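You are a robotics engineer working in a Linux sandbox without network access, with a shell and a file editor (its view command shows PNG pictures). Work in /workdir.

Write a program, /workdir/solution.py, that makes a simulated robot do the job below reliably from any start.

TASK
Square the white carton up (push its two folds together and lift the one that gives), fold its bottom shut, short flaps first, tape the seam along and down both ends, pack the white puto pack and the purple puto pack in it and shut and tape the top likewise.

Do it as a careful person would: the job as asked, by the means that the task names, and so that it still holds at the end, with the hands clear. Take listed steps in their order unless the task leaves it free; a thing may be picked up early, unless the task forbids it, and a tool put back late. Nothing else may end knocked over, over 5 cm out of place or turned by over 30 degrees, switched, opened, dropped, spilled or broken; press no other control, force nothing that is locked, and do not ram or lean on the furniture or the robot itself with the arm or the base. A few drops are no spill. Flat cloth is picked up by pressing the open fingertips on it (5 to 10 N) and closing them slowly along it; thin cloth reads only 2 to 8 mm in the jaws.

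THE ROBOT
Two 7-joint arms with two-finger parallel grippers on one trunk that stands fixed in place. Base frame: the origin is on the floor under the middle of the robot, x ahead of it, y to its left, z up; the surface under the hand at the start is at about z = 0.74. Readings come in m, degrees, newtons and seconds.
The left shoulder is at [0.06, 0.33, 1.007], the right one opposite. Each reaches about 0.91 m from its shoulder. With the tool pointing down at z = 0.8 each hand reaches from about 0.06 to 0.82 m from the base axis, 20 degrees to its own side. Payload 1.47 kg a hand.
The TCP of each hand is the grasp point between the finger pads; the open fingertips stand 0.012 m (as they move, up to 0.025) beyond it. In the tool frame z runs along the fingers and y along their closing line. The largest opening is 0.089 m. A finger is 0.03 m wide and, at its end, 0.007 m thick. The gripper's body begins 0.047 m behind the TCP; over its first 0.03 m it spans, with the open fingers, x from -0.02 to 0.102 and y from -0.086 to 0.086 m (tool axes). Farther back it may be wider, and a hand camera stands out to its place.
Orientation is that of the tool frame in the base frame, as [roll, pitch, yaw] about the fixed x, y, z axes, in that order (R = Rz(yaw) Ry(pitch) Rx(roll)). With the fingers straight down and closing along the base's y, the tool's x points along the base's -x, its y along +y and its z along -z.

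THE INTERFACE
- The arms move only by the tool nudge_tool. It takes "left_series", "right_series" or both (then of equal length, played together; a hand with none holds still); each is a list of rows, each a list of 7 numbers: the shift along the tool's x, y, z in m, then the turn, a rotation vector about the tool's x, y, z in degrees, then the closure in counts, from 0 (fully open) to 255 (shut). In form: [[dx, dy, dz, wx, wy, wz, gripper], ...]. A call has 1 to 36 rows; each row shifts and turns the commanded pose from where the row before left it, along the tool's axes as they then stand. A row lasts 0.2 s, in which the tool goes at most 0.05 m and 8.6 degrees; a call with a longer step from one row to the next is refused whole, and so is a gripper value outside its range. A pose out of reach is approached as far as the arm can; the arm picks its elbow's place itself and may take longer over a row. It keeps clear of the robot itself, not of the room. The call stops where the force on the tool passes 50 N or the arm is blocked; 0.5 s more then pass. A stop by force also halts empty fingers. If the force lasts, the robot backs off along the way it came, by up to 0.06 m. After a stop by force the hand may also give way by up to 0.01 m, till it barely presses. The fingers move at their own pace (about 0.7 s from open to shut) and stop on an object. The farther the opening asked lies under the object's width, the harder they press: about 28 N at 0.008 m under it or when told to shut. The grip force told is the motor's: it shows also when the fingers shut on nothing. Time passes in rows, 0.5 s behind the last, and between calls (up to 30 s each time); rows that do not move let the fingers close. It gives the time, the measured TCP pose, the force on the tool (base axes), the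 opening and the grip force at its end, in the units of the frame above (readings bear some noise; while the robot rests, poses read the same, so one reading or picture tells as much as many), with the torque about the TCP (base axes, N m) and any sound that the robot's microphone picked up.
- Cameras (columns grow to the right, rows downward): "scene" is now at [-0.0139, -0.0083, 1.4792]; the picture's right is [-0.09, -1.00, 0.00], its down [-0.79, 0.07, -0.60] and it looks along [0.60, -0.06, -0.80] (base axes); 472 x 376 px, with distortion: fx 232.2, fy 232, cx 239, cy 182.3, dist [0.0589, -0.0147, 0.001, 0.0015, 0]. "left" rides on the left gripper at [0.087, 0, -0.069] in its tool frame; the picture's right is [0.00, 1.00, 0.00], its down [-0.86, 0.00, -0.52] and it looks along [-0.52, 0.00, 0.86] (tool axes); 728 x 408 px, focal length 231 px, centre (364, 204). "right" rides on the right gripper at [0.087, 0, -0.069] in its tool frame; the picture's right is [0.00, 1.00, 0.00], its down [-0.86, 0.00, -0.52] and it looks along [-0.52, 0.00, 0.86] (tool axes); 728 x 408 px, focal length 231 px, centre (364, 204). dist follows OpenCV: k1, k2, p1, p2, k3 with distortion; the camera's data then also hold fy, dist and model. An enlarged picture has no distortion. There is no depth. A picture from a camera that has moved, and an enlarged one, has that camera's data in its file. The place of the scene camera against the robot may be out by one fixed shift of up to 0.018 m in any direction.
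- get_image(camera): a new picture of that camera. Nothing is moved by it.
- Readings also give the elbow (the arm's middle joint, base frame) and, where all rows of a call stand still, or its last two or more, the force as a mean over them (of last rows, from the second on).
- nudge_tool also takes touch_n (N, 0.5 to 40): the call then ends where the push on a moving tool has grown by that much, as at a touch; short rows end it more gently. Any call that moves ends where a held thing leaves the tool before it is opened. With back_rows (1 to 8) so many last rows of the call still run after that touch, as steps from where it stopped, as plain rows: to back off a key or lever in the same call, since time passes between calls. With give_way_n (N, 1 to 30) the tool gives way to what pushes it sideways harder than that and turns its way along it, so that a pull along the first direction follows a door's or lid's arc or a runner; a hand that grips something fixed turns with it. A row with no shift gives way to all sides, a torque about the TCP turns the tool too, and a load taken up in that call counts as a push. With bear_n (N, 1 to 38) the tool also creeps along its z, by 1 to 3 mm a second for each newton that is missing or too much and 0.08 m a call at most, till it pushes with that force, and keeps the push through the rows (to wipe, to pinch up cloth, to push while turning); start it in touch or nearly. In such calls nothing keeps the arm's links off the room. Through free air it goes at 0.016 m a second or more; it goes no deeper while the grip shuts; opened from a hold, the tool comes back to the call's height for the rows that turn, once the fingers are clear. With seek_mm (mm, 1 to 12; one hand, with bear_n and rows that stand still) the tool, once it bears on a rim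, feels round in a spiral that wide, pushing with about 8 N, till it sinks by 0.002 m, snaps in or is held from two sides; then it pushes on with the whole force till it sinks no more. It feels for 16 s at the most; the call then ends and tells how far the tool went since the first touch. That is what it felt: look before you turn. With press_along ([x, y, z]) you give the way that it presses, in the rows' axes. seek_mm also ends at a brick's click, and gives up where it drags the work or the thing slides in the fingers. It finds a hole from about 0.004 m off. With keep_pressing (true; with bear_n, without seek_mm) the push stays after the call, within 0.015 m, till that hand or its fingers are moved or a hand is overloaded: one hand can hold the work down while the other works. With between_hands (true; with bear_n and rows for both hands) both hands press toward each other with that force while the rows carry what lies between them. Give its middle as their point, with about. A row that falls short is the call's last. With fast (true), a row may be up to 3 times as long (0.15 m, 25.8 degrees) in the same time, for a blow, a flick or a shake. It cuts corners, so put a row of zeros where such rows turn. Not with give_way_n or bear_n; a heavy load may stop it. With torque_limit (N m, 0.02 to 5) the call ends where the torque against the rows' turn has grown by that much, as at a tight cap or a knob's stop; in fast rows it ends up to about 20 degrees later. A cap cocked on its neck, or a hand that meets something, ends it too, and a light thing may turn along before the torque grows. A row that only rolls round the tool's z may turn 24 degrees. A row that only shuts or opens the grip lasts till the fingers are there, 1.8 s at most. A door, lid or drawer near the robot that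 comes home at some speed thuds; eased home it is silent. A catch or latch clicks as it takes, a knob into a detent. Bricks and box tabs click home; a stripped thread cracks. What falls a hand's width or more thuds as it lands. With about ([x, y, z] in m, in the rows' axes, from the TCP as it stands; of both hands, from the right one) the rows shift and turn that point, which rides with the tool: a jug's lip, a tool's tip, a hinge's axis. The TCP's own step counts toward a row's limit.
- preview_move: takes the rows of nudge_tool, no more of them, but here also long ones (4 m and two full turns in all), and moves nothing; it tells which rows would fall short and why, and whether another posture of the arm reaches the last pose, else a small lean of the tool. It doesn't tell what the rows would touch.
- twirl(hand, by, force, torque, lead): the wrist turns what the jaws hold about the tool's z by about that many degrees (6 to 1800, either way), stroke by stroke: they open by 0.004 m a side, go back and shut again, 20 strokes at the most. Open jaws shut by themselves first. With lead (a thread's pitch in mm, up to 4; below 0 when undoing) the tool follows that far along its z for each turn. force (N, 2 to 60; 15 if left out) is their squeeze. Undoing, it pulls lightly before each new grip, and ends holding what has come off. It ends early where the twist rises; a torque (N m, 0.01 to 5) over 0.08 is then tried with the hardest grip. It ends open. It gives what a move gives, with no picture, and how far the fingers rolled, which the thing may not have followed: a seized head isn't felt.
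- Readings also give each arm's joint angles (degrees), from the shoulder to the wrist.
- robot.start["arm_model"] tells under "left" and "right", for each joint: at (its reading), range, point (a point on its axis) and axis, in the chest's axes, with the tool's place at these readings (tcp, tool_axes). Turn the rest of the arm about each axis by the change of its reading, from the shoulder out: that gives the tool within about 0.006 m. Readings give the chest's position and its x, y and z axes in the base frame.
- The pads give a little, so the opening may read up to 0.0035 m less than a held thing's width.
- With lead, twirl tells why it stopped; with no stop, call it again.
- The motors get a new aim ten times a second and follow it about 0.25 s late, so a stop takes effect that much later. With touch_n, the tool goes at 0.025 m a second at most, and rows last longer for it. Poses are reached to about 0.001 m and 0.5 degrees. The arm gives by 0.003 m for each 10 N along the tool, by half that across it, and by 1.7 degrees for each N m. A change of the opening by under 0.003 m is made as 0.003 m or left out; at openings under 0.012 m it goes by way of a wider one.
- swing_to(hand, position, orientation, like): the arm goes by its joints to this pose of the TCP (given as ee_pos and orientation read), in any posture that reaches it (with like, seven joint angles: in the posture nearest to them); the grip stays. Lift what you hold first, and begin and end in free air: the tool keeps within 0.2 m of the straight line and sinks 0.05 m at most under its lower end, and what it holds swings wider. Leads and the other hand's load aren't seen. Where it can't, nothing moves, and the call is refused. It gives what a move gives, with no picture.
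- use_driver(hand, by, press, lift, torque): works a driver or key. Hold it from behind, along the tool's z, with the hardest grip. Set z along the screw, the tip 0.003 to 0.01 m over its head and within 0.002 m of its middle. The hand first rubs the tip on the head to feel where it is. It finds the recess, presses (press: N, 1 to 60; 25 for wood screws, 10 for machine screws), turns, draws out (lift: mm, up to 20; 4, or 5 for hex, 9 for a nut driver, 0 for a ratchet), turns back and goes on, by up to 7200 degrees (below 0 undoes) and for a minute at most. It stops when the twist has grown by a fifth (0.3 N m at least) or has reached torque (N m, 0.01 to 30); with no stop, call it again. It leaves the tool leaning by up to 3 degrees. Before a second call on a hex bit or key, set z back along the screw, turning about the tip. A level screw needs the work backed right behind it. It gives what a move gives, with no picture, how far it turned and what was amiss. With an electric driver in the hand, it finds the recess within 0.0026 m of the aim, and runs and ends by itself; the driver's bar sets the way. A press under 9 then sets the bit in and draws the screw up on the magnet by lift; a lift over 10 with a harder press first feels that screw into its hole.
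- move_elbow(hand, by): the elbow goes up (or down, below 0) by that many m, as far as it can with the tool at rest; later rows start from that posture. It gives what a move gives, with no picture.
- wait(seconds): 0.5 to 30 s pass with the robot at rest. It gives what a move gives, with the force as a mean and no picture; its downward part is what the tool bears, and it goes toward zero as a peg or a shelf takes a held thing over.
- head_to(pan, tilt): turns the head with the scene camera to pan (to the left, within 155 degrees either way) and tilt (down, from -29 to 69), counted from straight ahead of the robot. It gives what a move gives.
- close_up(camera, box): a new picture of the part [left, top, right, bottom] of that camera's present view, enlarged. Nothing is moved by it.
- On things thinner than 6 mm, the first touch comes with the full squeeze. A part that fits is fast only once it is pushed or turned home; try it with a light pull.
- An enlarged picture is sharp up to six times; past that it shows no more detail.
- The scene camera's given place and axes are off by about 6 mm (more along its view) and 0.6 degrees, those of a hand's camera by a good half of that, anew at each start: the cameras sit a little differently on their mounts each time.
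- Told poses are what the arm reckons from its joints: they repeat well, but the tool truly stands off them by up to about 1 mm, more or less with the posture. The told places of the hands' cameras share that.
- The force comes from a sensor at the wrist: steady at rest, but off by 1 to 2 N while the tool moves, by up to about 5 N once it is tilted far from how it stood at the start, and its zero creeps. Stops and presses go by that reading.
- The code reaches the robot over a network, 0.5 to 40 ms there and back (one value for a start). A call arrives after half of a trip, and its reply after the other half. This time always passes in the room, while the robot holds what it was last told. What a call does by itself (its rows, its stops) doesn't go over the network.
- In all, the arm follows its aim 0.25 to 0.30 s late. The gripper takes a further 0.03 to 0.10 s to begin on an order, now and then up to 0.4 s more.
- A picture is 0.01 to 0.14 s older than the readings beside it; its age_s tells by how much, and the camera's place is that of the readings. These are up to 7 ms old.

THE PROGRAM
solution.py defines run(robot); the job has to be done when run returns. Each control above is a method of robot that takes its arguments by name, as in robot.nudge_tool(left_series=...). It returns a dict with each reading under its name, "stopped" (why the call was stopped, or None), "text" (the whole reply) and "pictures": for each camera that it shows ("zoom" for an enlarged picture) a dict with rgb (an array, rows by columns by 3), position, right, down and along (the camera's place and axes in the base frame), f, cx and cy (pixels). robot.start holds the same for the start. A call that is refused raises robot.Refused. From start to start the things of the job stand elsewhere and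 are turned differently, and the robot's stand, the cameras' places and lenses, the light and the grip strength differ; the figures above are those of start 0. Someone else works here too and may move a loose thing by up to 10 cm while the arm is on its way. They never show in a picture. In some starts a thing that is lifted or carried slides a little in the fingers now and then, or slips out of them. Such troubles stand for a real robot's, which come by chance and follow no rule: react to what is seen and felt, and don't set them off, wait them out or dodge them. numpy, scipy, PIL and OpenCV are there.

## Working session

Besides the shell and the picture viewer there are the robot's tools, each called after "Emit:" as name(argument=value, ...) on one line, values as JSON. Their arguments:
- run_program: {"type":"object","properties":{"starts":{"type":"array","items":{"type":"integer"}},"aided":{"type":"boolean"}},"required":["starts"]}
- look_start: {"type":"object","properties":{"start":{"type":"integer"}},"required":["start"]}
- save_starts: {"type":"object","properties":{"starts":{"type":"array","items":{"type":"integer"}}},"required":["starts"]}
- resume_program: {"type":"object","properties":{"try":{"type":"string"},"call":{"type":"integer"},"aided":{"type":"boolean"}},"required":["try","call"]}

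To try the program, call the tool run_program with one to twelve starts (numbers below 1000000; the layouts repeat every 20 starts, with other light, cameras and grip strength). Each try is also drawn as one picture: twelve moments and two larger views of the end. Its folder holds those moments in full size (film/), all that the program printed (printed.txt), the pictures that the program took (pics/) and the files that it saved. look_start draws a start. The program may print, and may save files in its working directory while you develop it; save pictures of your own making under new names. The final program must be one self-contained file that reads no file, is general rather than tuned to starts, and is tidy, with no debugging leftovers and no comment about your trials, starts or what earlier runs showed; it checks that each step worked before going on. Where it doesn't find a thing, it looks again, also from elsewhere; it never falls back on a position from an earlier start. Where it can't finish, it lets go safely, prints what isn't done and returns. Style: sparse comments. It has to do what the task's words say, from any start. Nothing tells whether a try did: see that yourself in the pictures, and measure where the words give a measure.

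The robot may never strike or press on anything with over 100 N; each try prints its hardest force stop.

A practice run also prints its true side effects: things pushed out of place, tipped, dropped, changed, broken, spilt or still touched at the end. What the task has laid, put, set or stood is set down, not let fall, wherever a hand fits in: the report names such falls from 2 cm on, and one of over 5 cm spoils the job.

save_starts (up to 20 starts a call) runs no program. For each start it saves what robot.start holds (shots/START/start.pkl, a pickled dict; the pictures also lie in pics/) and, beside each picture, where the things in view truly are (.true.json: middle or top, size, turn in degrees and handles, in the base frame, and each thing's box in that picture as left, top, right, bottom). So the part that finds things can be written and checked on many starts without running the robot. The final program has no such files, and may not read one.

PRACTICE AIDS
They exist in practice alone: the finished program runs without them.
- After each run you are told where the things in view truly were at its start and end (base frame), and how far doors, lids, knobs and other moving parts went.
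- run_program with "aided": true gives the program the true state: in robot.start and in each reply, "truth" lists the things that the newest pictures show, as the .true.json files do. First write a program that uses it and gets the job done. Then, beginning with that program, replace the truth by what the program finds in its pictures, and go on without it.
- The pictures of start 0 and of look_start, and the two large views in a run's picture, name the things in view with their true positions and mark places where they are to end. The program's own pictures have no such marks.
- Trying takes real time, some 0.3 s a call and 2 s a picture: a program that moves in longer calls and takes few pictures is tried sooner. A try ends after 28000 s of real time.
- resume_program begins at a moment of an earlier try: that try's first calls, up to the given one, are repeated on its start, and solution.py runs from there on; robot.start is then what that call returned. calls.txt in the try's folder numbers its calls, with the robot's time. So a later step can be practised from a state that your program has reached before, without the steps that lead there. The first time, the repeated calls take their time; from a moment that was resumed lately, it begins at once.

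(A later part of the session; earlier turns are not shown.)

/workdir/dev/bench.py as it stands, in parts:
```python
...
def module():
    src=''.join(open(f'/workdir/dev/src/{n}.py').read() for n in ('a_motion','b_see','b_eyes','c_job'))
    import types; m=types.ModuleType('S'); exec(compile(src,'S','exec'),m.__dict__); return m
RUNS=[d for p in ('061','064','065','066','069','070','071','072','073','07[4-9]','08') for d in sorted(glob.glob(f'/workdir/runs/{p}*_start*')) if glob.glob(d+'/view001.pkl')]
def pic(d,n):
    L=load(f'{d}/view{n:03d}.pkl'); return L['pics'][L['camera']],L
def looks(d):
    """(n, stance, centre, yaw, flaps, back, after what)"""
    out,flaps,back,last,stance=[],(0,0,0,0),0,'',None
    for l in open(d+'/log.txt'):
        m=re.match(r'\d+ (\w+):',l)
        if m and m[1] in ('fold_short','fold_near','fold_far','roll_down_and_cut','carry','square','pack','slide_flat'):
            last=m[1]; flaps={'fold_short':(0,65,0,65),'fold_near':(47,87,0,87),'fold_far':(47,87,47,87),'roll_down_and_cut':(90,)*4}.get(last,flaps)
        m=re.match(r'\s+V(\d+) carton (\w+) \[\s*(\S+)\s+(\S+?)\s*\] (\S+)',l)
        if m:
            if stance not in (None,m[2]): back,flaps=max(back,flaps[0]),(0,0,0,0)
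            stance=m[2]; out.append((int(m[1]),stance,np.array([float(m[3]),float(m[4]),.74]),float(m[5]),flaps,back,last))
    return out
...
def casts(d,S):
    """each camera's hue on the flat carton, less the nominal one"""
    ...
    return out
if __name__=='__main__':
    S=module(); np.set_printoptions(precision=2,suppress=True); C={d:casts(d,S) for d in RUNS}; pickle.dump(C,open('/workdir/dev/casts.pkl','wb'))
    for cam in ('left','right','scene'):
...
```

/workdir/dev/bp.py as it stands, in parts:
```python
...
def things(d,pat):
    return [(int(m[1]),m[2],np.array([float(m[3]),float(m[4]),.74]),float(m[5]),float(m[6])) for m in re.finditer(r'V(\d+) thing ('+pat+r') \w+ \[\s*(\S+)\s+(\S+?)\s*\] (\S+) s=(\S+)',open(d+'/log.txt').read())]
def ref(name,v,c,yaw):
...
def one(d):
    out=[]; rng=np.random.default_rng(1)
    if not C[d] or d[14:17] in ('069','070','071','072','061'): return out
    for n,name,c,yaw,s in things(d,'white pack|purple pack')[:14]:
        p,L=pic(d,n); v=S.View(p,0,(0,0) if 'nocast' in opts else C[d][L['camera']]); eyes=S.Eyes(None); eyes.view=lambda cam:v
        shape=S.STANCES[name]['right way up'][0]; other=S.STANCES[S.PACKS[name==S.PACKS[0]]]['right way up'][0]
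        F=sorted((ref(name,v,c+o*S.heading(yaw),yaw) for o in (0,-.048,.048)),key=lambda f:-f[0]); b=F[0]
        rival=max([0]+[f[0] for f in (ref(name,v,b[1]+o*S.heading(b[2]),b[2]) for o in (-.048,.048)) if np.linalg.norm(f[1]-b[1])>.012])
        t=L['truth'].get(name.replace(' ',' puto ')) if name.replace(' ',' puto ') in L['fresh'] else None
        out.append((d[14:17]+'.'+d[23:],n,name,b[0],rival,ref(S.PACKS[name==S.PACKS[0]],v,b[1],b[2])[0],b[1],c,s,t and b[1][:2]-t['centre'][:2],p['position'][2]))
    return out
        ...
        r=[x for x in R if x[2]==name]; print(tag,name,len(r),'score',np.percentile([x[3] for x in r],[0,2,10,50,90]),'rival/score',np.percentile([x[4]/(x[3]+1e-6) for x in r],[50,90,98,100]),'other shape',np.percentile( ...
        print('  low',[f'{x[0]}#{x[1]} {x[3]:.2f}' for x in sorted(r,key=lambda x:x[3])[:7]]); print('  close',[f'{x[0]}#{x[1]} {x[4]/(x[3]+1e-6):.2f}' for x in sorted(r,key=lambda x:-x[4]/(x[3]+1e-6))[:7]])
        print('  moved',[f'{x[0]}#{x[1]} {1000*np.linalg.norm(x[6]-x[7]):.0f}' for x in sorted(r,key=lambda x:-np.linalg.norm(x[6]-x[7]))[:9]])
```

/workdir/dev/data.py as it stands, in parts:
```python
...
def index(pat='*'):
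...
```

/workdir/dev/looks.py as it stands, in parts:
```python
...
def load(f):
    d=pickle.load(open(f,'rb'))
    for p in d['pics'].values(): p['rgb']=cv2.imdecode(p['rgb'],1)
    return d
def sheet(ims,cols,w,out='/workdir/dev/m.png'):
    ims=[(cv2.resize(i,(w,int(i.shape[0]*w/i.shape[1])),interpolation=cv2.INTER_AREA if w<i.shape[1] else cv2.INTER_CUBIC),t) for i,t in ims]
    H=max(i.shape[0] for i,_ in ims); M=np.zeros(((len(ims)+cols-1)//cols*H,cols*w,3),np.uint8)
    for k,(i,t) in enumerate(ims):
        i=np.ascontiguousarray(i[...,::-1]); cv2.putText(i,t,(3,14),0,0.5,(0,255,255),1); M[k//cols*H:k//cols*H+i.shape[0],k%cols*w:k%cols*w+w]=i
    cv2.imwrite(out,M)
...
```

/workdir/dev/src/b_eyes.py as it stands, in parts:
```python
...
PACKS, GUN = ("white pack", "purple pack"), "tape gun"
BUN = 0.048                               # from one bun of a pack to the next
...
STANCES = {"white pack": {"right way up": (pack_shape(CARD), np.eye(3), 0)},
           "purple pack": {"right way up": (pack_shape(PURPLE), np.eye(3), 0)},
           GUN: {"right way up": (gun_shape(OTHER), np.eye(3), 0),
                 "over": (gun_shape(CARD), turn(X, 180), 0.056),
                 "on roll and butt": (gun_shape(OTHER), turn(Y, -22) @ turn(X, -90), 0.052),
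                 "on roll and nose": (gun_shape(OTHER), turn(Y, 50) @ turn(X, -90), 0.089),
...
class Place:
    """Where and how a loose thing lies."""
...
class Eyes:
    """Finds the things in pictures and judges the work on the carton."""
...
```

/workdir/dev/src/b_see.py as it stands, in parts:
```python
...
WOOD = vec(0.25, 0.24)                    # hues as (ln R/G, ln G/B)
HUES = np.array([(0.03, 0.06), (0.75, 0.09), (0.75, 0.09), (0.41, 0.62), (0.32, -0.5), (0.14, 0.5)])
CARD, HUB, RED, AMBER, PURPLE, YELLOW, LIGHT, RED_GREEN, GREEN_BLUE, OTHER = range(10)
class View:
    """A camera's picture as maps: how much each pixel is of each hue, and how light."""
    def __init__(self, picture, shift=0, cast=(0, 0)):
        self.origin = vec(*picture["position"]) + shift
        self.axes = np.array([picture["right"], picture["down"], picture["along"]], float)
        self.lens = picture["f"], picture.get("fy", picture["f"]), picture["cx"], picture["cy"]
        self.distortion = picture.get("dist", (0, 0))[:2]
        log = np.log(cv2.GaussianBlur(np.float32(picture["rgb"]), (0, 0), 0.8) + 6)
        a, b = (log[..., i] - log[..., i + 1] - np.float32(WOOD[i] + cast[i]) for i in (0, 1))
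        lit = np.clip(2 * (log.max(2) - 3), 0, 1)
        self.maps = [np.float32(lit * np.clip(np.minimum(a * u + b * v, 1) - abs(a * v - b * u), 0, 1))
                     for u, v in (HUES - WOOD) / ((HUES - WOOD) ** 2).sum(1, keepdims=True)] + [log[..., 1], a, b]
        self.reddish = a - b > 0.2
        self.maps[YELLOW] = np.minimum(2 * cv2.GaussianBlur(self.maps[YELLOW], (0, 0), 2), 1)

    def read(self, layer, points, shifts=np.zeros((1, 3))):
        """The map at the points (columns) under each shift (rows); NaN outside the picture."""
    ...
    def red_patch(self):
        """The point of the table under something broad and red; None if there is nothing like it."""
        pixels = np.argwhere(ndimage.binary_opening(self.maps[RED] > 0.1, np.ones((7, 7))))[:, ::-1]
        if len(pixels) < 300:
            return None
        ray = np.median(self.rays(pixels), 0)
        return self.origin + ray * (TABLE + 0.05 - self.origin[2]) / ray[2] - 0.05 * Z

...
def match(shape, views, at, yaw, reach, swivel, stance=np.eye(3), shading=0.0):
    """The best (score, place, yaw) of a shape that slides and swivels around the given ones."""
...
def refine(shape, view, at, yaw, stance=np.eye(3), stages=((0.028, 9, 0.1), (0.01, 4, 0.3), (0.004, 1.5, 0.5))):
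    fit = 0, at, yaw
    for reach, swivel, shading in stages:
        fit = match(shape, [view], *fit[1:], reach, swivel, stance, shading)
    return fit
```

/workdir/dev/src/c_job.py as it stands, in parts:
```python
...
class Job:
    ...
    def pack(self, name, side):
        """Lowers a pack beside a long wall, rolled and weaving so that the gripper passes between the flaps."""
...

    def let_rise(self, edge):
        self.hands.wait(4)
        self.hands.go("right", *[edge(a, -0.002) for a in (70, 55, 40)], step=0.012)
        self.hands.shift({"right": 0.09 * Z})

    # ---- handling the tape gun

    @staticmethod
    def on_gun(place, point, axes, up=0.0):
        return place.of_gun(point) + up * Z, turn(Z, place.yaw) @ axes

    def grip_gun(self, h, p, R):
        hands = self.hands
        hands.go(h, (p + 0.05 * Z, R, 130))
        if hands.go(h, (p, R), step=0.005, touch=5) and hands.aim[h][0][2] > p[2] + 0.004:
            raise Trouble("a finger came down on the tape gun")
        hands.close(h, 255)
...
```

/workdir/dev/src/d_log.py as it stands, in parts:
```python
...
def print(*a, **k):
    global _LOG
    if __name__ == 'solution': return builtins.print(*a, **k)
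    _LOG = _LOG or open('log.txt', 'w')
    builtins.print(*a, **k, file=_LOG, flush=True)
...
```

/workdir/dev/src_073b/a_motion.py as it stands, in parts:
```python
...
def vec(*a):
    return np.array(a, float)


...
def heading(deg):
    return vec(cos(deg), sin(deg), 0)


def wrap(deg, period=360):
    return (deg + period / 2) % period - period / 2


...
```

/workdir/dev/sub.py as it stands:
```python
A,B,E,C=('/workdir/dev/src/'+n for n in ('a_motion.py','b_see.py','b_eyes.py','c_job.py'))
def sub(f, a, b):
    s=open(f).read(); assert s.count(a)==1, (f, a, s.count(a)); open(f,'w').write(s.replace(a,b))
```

View /workdir/dev/m.png

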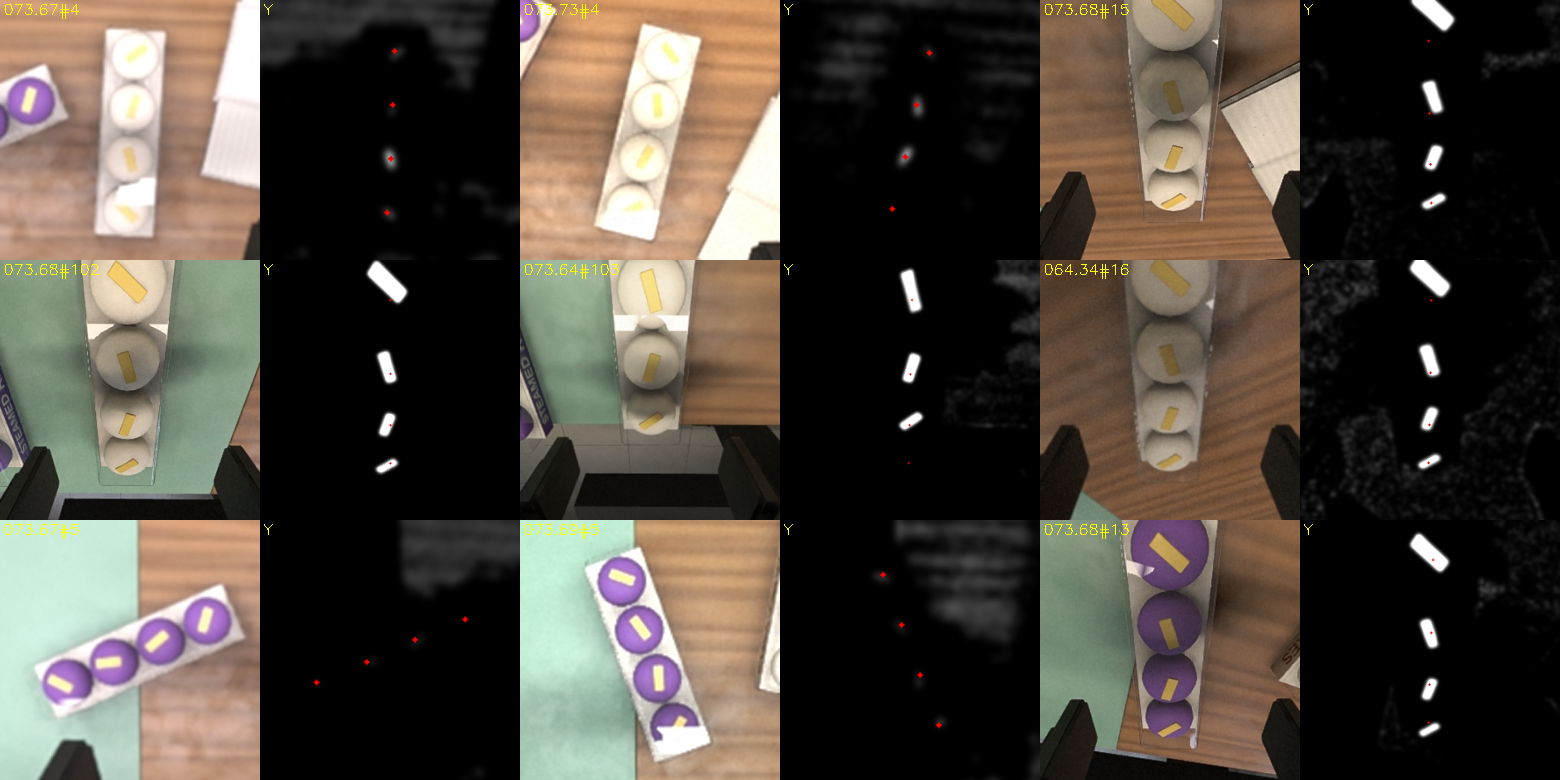

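```bash
cd /workdir/dev && cat > bp2.py <<'E'
from bench import *
import time,multiprocessing as mp
cv2.setNumThreads(1)
S=module(); C=pickle.load(open('/workdir/dev/casts.pkl','rb')); X,Y,Z=np.eye(3)
def things(d,pat):
    return [(int(m[1]),m[2],np.array([float(m[3]),float(m[4]),.74]),float(m[5]),float(m[6])) for m in re.finditer(r'V(\d+) thing ('+pat+r') \w+ \[\s*(\S+)\s+(\S+?)\s*\] (\S+) s=(\S+)',open(d+'/log.txt').read())]
def one(d):
    out=[]; rng=np.random.default_rng(1)
    if not C[d]: return out
    for n,name,c,yaw,s in things(d,'white pack|purple pack')[:14]:
        p,L=pic(d,n); v=S.View(p,0,C[d][L['camera']]+rng.normal(0,.015,2)); eyes=S.Eyes(None); eyes.view=lambda cam:v
        t=time.time(); b=eyes.pack(name,c+np.r_[rng.uniform(-.05,.05,2),0]); t=time.time()-t
        T=L['truth'].get(name.replace(' ',' puto ')) if name.replace(' ',' puto ') in L['fresh'] else None
        # the best rival once the pack's own strips are greyed out
        q=dict(p); q['rgb']=p['rgb'].copy()
        if b:
            P=b.centre+.04*Z+np.outer((-.1,.1),S.heading(b.yaw)); k=(P-v.origin)@v.axes.T; u=k[:,:2]/k[:,2:]*v.lens[:2]+v.lens[2:]
            cv2.line(q['rgb'],tuple(np.int32(u[0])),tuple(np.int32(u[1])),(150,115,85),int(.07*231/k[:,2].min()))
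        w=S.View(q,0,C[d][L['camera']]); eyes.view=lambda cam:w; r=eyes.pack(name,c,0)
        out.append((d[14:17]+'.'+d[23:],n,name,b.score if b else 0,r.score,t,b.centre if b else c*9,c,b and b.yaw-yaw,T and b and np.r_[1000*(b.centre[:2]-T['centre'][:2]),S.wrap(b.yaw-T['yaw'],180)],p['position'][2]))
    return out
if __name__=='__main__':
    with mp.Pool(2) as p: R=sum(p.map(one,RUNS,1),[])
    pickle.dump(R,open('/tmp/bp_2.pkl','wb')); np.set_printoptions(precision=2,suppress=True,linewidth=200)
    for name in S.PACKS:
        r=[x for x in R if x[2]==name]; print(name,len(r),'score',np.percentile([x[3] for x in r],[0,2,10,50,90]),'absent',np.percentile([x[4] for x in r],[50,90,98,100]),'t',np.mean([x[5] for x in r]).round(2))
        print('  low',[f'{x[0]}#{x[1]} {x[3]:.2f}' for x in sorted(r,key=lambda x:x[3])[:8]]); print('  false',[f'{x[0]}#{x[1]} {x[4]:.2f}' for x in sorted(r,key=lambda x:-x[4])[:5]])
        print('  moved',[f'{x[0]}#{x[1]} {1000*np.linalg.norm(x[6]-x[7]):.0f}' for x in sorted(r,key=lambda x:-np.linalg.norm(x[6]-x[7]))[:16]])
        for lo,hi in ((0,.95),(.95,1.05),(1.05,2)):
            e=np.array([x[9] for x in r if x[9] is not None and lo<x[10]<hi]); print('  err',hi,len(e),e.mean(0),e.std(0),abs(e).max(0))
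E
python3 - <<'E'
from sub import *
s=open(E).read(); i=s.index("    @staticmethod\n    def buns"); j=s.index("    @staticmethod\n    def table_end")
s=s[:i]+'''    def pack(self, name, around, least=0.45):
        """A pack near that point, known by its row of four buns with a yellow strip on each; None if it isn't seen."""
        view, cell = self.view("left"), 0.002
        ticks = cell * np.arange(-160, 161)
        plan = lambda layer: view.read(layer, around + 0.04 * Z + np.outer(ticks, Y), np.outer(ticks, X))
        ring = np.float32(abs(np.hypot(*np.mgrid[-9:10, -9:10]) - 8) < 1)
        about = lambda layer: cv2.filter2D(np.nan_to_num(plan(layer)), -1, ring / ring.sum())
        strip = cv2.GaussianBlur(np.nan_to_num(plan(GREEN_BLUE)), (0, 0), 2) - about(GREEN_BLUE)
        purple = np.clip(3 * about(PURPLE), 0, 1)
        body = purple if name == "purple pack" else np.clip(2 * about(CARD), 0, 1) * (1 - purple)
        buns = np.where(np.isnan(plan(LIGHT)), 0.3, body * (0.2 + 0.8 * np.tanh(6 * np.maximum(strip, 0))))
        best = Place(around, 0, score=0)
        for yaw in np.arange(-90, 90, 1.5):
            row = sum(weight * cv2.warpAffine(buns, np.c_[np.eye(2), k * BUN / cell * heading(yaw)[1::-1]], buns.shape)
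                      for k, weight in zip(np.arange(-2.5, 3), (-0.1, 0.25, 0.25, 0.25, 0.25, -0.1)))
            if row.max() > best.score:
                i, j = np.unravel_index(row.argmax(), row.shape)
                best = Place(around + vec(ticks[i], ticks[j], 0), yaw, score=row.max())
        return best if best.score > least else None

    def gun(self, camera):
        """The tape gun, in whichever way it lies; None if it isn't seen."""
        view = self.view(camera)
        around, best = view.red_patch(), None
        for stance, (shape, axes, height) in STANCES.items() if around is not None else ():
            fit = match(shape, [view], around + height * Z, 0, 0.15, 180, axes)
            fit = match(shape, [view], *fit[1:], 0.06, 10, axes)
            score, at, yaw = refine(shape, view, *fit[1:], axes)
            if score > (best.score if best else 0.11):
                best = Place(at, wrap(yaw), stance, score, view)
        return best

'''+s[j:]; open(E,'w').write(s)
E
export OMP_NUM_THREADS=1; time python3 bp2.py
```

```text
white pack 257 score [0.   0.74 0.88 0.92 0.94] absent [0.43 0.56 0.69 0.94] t 0.68
  low ['073.70#22 0.00', '073.64#102 0.72', '073.64#93 0.72', '073.64#111 0.72', '073.70#5 0.73', '073.64#103 0.73', '073.64#94 0.74', '065.43#4 0.74']
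  false ['073.70#22 0.94', '061.34#20 0.70', '061.34#26 0.70', '061.34#23 0.70', '061.34#32 0.70']
  moved ['073.70#22 7932', '073.70#24 331', '073.70#19 330', '073.70#5 326', '073.64#103 53', '073.64#94 52', '073.64#92 50', '073.64#102 48', '073.64#93 46', '061.25#4 46', '066.51#16 11', '073.68#15 10', '064.34#16 8', '066.47#16 7', '073.67#16 7', '071.26#15 7']
  err 0.95 31 [-0.31  0.4  -0.05] [2.31 2.03 0.85] [6.41 5.01 2.5 ]
  err 1.05 38 [-0.91 -0.13 -0.01] [2.15 2.36 0.65] [4.48 6.04 1.5 ]
  err 2 26 [-0.33  0.16  0.21] [2.25 2.81 0.65] [3.84 7.14 1.  ]
purple pack 250 score [0.94 0.96 0.97 0.97 1.  ] absent [0.3 0.3 0.3 0.3] t 0.66
  low ['065.43#5 0.94', '066.63#5 0.96', '073.68#13 0.96', '073.67#14 0.96', '073.67#94 0.96', '071.23#5 0.96', '066.47#14 0.96', '071.26#13 0.96']
  false ['061.20#13 0.30', '061.20#14 0.30', '061.25#13 0.30', '061.25#14 0.30', '061.27#13 0.30']
  moved ['066.56#5 56', '066.51#94 51', '066.58#26 49', '066.58#20 49', '066.58#17 49', '066.58#14 49', '061.27#13 45', '064.27#13 43', '066.63#5 8', '066.56#6 6', '071.23#5 6', '066.54#5 6', '061.20#5 5', '064.27#14 5', '065.43#5 5', '066.51#14 5']
  err 0.95 32 [0.96 1.26 0.08] [4.76 4.6  0.92] [25.23 22.13  1.5 ]
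  err 1.05 37 [-0.02  1.1   0.18] [2.26 2.14 0.61] [4.65 4.81 1.5 ]
  err 2 21 [-0.04  0.16 -0.26] [2.54 2.84 0.98] [4.23 4.08 1.5 ]
real	6m11.510s
user	10m39.850s
sys	0m2.371s
```

```bash
cd /workdir
cd dev && cat > pf.py <<'E'
from bench import *
S=module(); C=pickle.load(open('/workdir/dev/casts.pkl','rb')); R=pickle.load(open('/tmp/bp_2.pkl','rb')); Z=S.Z; ims=[]; seen=set()
print([(x[0],x[1],x[9]) for x in R if x[9] is not None and not np.isscalar(x[9]) and abs(x[9]).max()>8])
for x in sorted((x for x in R if x[2]=='white pack' and x[3]>0),key=lambda x:-x[4]):
    if x[0][4:] in seen: continue
    seen.add(x[0][4:]); d='/workdir/runs/'+x[0].replace('.','_start'); p,L=pic(d,x[1]); v=S.View(p,0,C[d][L['camera']]); e=S.Eyes(None); e.view=lambda c:v
    b=e.pack('white pack',x[7]); q=dict(p); q['rgb']=p['rgb'].copy()
    def px(b):
        P=b.centre+.04*Z+np.outer((-.1,.1),S.heading(b.yaw)); k=(P-v.origin)@v.axes.T; return np.int32(k[:,:2]/k[:,2:]*v.lens[:2]+v.lens[2:]),k
    u,k=px(b); cv2.line(q['rgb'],tuple(u[0]),tuple(u[1]),(150,115,85),int(.07*231/k[:,2].min()))
    w=S.View(q,0,C[d][L['camera']]); e.view=lambda c:w; r=e.pack('white pack',x[7],0); u,_=px(r); cv2.line(q['rgb'],tuple(u[0]),tuple(u[1]),(255,0,0),1)
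    ims.append((q['rgb'],f'{x[0]}#{x[1]} {r.score:.2f}'))
    if len(ims)==6: break
sheet(ims,3,480)
E
python3 pf.py
```

```text
[('064.25', 92, array([25.23495791, 22.13281691, -1.5       ]))]
```

View /workdir/dev/m.png

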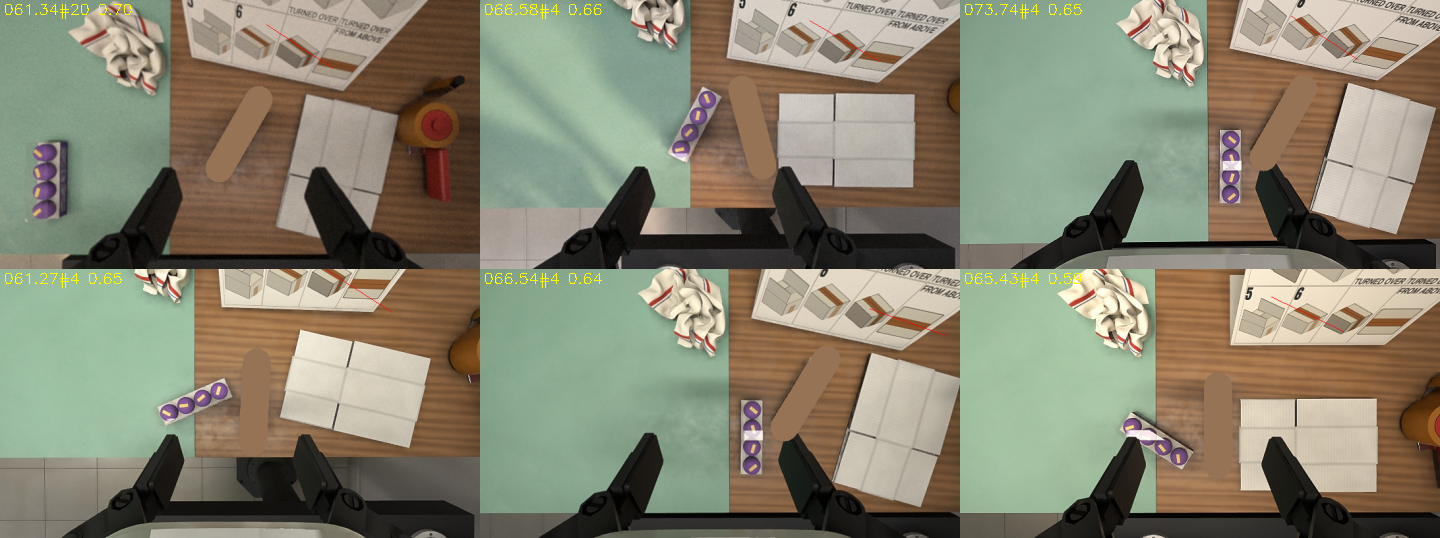

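```bash
cd /workdir/dev && python3 - <<'E'
from sub import *
sub(E,'''        about = lambda layer: cv2.filter2D(np.nan_to_num(plan(layer)), -1, ring / ring.sum())
        strip = cv2.GaussianBlur(np.nan_to_num(plan(GREEN_BLUE)), (0, 0), 2) - about(GREEN_BLUE)
        purple = np.clip(3 * about(PURPLE), 0, 1)
        body = purple if name == "purple pack" else np.clip(2 * about(CARD), 0, 1) * (1 - purple)
''','''        about = lambda values: cv2.filter2D(np.nan_to_num(values), -1, ring / ring.sum())
        yellow = plan(GREEN_BLUE) - 1.3 * plan(RED_GREEN)
        strip = cv2.GaussianBlur(np.nan_to_num(yellow, nan=-0.07), (0, 0), 2) - about(np.nan_to_num(yellow, nan=-0.07))
        purple = np.clip(3 * about(plan(PURPLE)), 0, 1)
        body = purple if name == "purple pack" else np.clip(2 * about(plan(CARD)), 0, 1) * (1 - purple)
''')
sub(E,'''        yellow = plan(GREEN_BLUE) - 1.3 * plan(RED_GREEN)
        strip = cv2.GaussianBlur(np.nan_to_num(yellow, nan=-0.07), (0, 0), 2) - about(np.nan_to_num(yellow, nan=-0.07))
''','''        yellow = np.nan_to_num(plan(GREEN_BLUE) - 1.3 * plan(RED_GREEN))
        strip = cv2.GaussianBlur(yellow, (0, 0), 2) - about(yellow)
''')
sub(E,"np.tanh(6 * np.maximum(strip, 0))","np.tanh(8 * np.maximum(strip, 0))")
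E
sed -i "s/things(d,'white pack|purple pack')\[:14\]/things(d,'white pack')[:14]+things(d,'purple pack')[:1]/" bp2.py
export OMP_NUM_THREADS=1; time python3 bp2.py; python3 pf.py
```

```text
white pack 268 score [0.69 0.74 0.85 0.91 0.94] absent [0.69 0.79 0.85 0.95] t 0.53
  low ['073.70#29 0.69', '073.70#24 0.69', '073.70#22 0.69', '073.70#19 0.71', '073.70#5 0.73', '073.64#94 0.74', '073.64#103 0.74', '073.64#111 0.74']
  false ['073.70#19 0.95', '073.70#29 0.94', '073.70#24 0.93', '073.70#22 0.93', '072.11#4 0.88']
  moved ['073.70#27 333', '073.70#5 327', '073.64#93 265', '073.64#102 260', '073.70#29 179', '073.70#24 178', '073.70#19 177', '073.64#111 91', '073.64#94 52', '073.64#92 50', '061.25#4 46', '073.68#102 46', '073.70#22 38', '066.51#16 11', '073.68#15 11', '071.26#15 7']
  err 0.95 31 [-0.49  0.42 -0.05] [2.52 1.85 1.05] [7.65 4.65 2.5 ]
  err 1.05 40 [-1.08 -0.19 -0.04] [1.99 2.26 0.78] [3.77 5.93 1.5 ]
  err 2 27 [-0.19 -0.07  0.07] [2.5  2.98 0.92] [4.27 8.14 2.5 ]
purple pack 51 score [0.98 1.   1.   1.   1.  ] absent [0.3 0.3 0.3 0.3] t 0.52
  low ['066.63#5 0.98', '071.23#5 1.00', '065.43#5 1.00', '071.29#5 1.00', '065.42#5 1.00', '070.9#5 1.00', '069.9#5 1.00', '070.3#5 1.00']
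  false ['061.20#5 0.30', '061.25#5 0.30', '061.34#5 0.30', '064.20#5 0.30', '064.25#5 0.30']
  moved ['066.56#5 55', '066.63#5 8', '070.6#5 6', '071.26#5 6', '069.6#5 6', '065.46#5 6', '070.3#5 5', '073.74#5 5', '066.54#5 5', '069.3#5 5', '071.23#5 5', '072.3#5 5', '066.45#5 5', '065.50#5 4', '066.55#5 4', '073.75#5 4']
[('061.34', 4, array([-2.58403873, -8.13505529,  1.        ]))]/workdir/dev/bp2.py:30: RuntimeWarning: Mean of empty slice.
  e=np.array([x[9] for x in r if x[9] is not None and lo<x[10]<hi]); print('  err',hi,len(e),e.mean(0),e.std(0),abs(e).max(0))
numpy/_core/_methods.py:144: RuntimeWarning: invalid value encountered in scalar divide
  ret = ret.dtype.type(ret / rcount)
numpy/_core/_methods.py:222: RuntimeWarning: Degrees of freedom <= 0 for slice
  ret = _var(a, axis=axis, dtype=dtype, out=out, ddof=ddof,
numpy/_core/_methods.py:180: RuntimeWarning: invalid value encountered in divide
  arrmean = um.true_divide(arrmean, div, out=arrmean,
numpy/_core/_methods.py:214: RuntimeWarning: invalid value encountered in scalar divide
  ret = ret.dtype.type(ret / rcount)
Traceback (most recent call last):
  File "/workdir/dev/bp2.py", line 30, in <module>
    e=np.array([x[9] for x in r if x[9] is not None and lo<x[10]<hi]); print('  err',hi,len(e),e.mean(0),e.std(0),abs(e).max(0))
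                                                                                                                  ~~~~~~~~~~^^^
ValueError: zero-size array to reduction operation maximum which has no identity

real	3m5.302s
user	5m33.916s
sys	0m1.701s
```

View /workdir/dev/m.png

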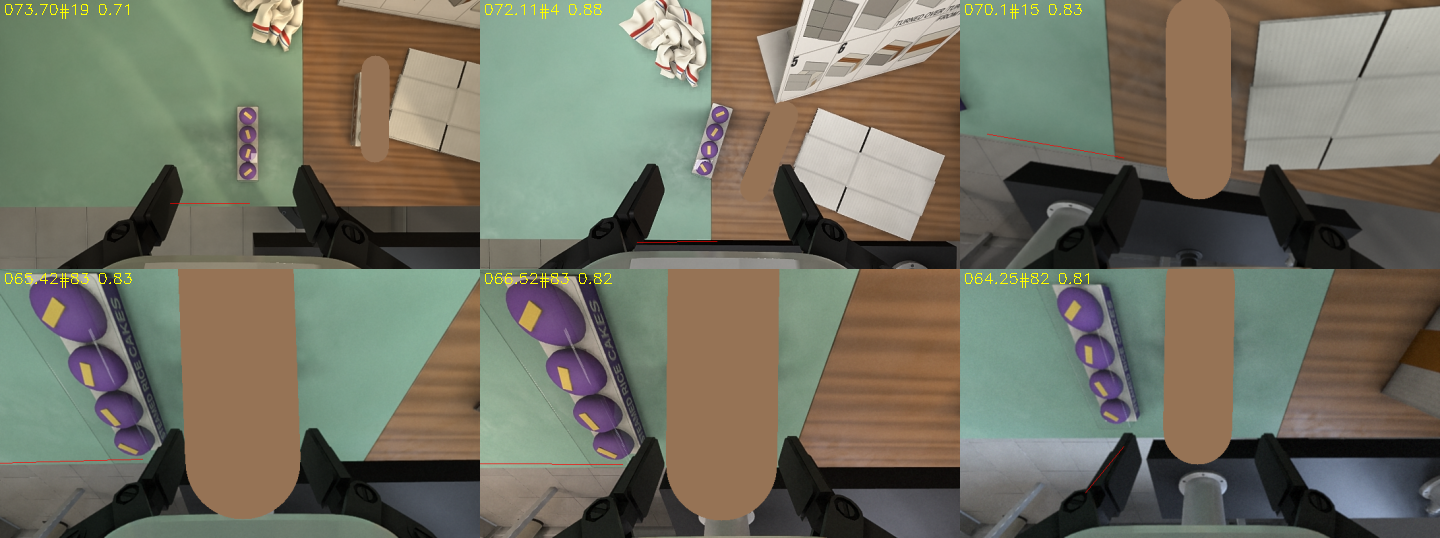

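```bash
cd /workdir/dev && python3 - <<'E'
from sub import *
sub(B,", (0.32, -0.5), (0.14, 0.5)])",", (0.32, -0.5)])")
sub(B,'''sum(1, keepdims=True)] + [log[..., 1], a, b]
        self.reddish = a - b > 0.2
        self.maps[YELLOW] = np.minimum(2 * cv2.GaussianBlur(self.maps[YELLOW], (0, 0), 2), 1)
''','''sum(1, keepdims=True)]
        self.maps += [lit * np.maximum(b + 0.2 - 1.5 * abs(a + 0.17), 0), log[..., 1], a, b]
        self.reddish = a - b > 0.2
''')
sub(E,"yellow = np.nan_to_num(plan(GREEN_BLUE) - 1.3 * plan(RED_GREEN))","yellow = np.nan_to_num(plan(YELLOW))")
sub(E,"np.tanh(8 * np.maximum(strip, 0))","np.tanh(12 * np.maximum(strip, 0))")
E
sed -i "s/things(d,'purple pack')\[:1\]/things(d,'purple pack')[:2]/; s/print('  err',hi/len(e) and print('  err',hi/" bp2.py
export OMP_NUM_THREADS=1; time python3 bp2.py; python3 pf.py
```

```text
white pack 268 score [0.   0.76 0.94 0.97 1.  ] absent [0.42 0.53 0.58 1.  ] t 0.61
  low ['073.70#19 0.00', '073.70#29 0.00', '073.70#22 0.53', '073.70#24 0.53', '073.73#4 0.72', '073.70#5 0.75', '073.64#94 0.77', '073.64#103 0.77']
  false ['073.70#19 1.00', '073.70#29 1.00', '073.67#84 0.62', '065.46#4 0.59', '073.64#14 0.58']
  moved ['073.70#29 7932', '073.70#19 7928', '073.70#5 366', '073.70#27 333', '073.70#22 301', '073.70#24 300', '073.64#94 52', '073.64#103 52', '073.64#92 48', '073.64#102 48', '061.25#4 46', '073.64#93 45', '066.51#16 11', '073.68#15 11', '064.34#16 8', '065.50#82 8']
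  err 0.95 31 [0.03 0.22 0.24] [2.78 1.96 1.42] [7.65 4.77 2.5 ]
  err 1.05 40 [-1.18 -0.14  0.26] [2.21 2.43 0.73] [4.68 5.93 1.5 ]
  err 2 27 [-0.19  0.07  0.57] [3.05 2.75 0.85] [5.42 7.14 2.  ]
purple pack 102 score [0.75 0.77 0.87 0.97 0.99] absent [0.3 0.3 0.3 0.3] t 0.6
  low ['065.42#5 0.75', '071.23#5 0.76', '065.43#5 0.77', '070.3#5 0.77', '069.3#5 0.77', '072.3#5 0.77', '071.29#5 0.80', '066.63#5 0.82']
  false ['061.20#13 0.30', '061.25#13 0.30', '061.27#13 0.30', '061.34#13 0.30', '064.20#13 0.30']
  moved ['066.56#5 56', '061.27#13 46', '064.27#13 46', '066.63#5 6', '066.54#5 5', '073.68#12 5', '066.56#6 4', '061.20#5 4', '070.3#5 4', '066.49#5 3', '061.34#5 3', '066.57#5 3', '069.3#5 3', '071.23#5 3', '072.3#5 3', '069.6#5 3']
  err 1.05 21 [-0.68  1.18  0.24] [1.9  2.42 0.77] [4.48 5.23 1.5 ]
  err 2 21 [0.6  0.66 0.31] [2.51 2.92 0.85] [5.32 5.6  2.5 ]
[]
real	4m6.246s
user	7m22.349s
sys	0m1.848s
```

```bash
cd /workdir/dev && python3 - <<'E'
from sub import *
sub(E,"def pack(self, name, around, least=0.45):","def pack(self, name, around, least=0.68):")
sub(E,"body * (0.2 + 0.8 * np.tanh(12 * np.maximum(strip, 0))))","body * (0.2 + 0.75 * np.tanh(12 * strip) + 0.3 * strip))")
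sub(E,"strip = cv2.GaussianBlur(yellow, (0, 0), 2) - about(yellow)","strip = np.maximum(cv2.GaussianBlur(yellow, (0, 0), 2) - about(yellow), 0)")
E
cat > bi.py <<'E'
from bench import *
S=module(); C=pickle.load(open('/workdir/dev/casts.pkl','rb')); o=[]; ims=[]
for d in RUNS:
    if not C[d]: continue
    k=0; Ls=looks(d)
    for m in re.finditer(r'V(\d+) inside (\w+)',open(d+'/log.txt').read()):
        n=int(m[1]); box=[l for l in Ls if l[0]<n][-1]; p,L=pic(d,n); v=S.View(p,0,C[d]['left']); e=S.Eyes(None); e.view=lambda c:v
        name=S.PACKS[min(k,1)]; b=e.pack(name,box[2]+.007*S.Z,0); k+=m[2]=='True'
        o.append((b.score,f'{d[14:17]}.{d[23:]}#{n} {name[0]} {m[2][0]} {b.score:.2f} {np.int32(1000*(b.centre-box[2])[:2])} {b.yaw:.0f}',p['rgb']))
o.sort(key=lambda x:x[0]); print(len(o),[x[1] for x in o[:12]]); print([x[1][-16:] for x in o[12:]])
sheet([(x[2][:,130:600],x[1]) for x in o[1:7]],3,470)
E
python3 bi.py
```

```text
78 ['073.69#102 p T 0.38 [-36   4] 87', '073.65#96 p T 0.45 [-45   2] -87', '071.29#152 p T 0.45 [-39   4] 86', '066.49#96 p T 0.47 [-39   2] 87', '073.64#101 w F 0.55 [-107  128] 87', '065.42#96 p T 0.56 [-39   0] -88', '073.64#110 w F 0.57 [-102  130] 86', '073.72#96 p T 0.62 [-39  -4] 86', '065.44#95 p T 0.62 [-39   4] 87', '066.55#96 p T 0.67 [-39  -6] 86', '073.64#131 p T 0.67 [-37   6] 81', '073.73#95 p T 0.67 [-35   2] 87']
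['.72 [-39   2] 88', '.72 [-39   6] 86', '76 [-47   2] -90', '.77 [-39   4] 87', '80 [-34   4] -88', '.80 [-33   2] 88', '.84 [-43   4] 87', '.85 [-39  -2] 88', '.86 [-32  -4] 88', '88 [-34   0] -90', '92 [-37   0] -90', '.93 [-41  -2] 87', '.93 [-35  -2] 88', '94 [-33  -2] -90', '94 [-39   0] -90', '.94 [-32  -4] 88', '0.94 [51 -2] -88', '.94 [-43   2] 88', '.94 [-45   0] 88', ' 0.94 [50  0] 88', '.94 [-37   0] 88', '0.95 [48 -4] -90', '.95 [-41  -2] 88', '95 [-35  -2] -90', '.95 [-41   0] 88', '.95 [-35   0] 88', '0.95 [52 -2] -90', '0.95 [55  2] -90', '0.96 [50 -2] -90', '96 [-37   0] -90', '0.96 [42  2] -88', '96 [-41  -2] -90', '96 [-37   0] -90', '0.96 [47 -6] -90', '0.96 [47 -4] -90', '0.96 [55  0] -90', '.96 [-39  -2] 88', '0.96 [46 -2] -90', ' 0.96 [42  0] 88', '0.96 [47  0] -90', ' 0.96 [41  2] 88', ' 0.96 [45 -6] 87', '0.96 [49 -4] -90', '0.96 [49  8] -90', ' 0.96 [44 -4] 88', '0.97 [46 -2] -90', '0.97 [49 -4] -90', '0.97 [45 -4] -90', ' 0.97 [45  2] 88', '0.97 [43  0] -90', '0.97 [48 -2] -90', '0.97 [48  0] -90', ' 0.97 [47 -6] 88', ' 0.97 [48  0] 88', '0.97 [52 -2] -88', '0.97 [43 -2] -88', '0.98 [45 -2] -88', '0.98 [46 -2] -88', '0.98 [45 -2] -90', '0.98 [43 -6] -90', '0.98 [50 -4] -90', '0.98 [47 -2] -90', ' 0.98 [51 -8] 87', '98 [-41  -2] -90', '0.98 [51  0] -88', '0.99 [47 -4] -90']
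```

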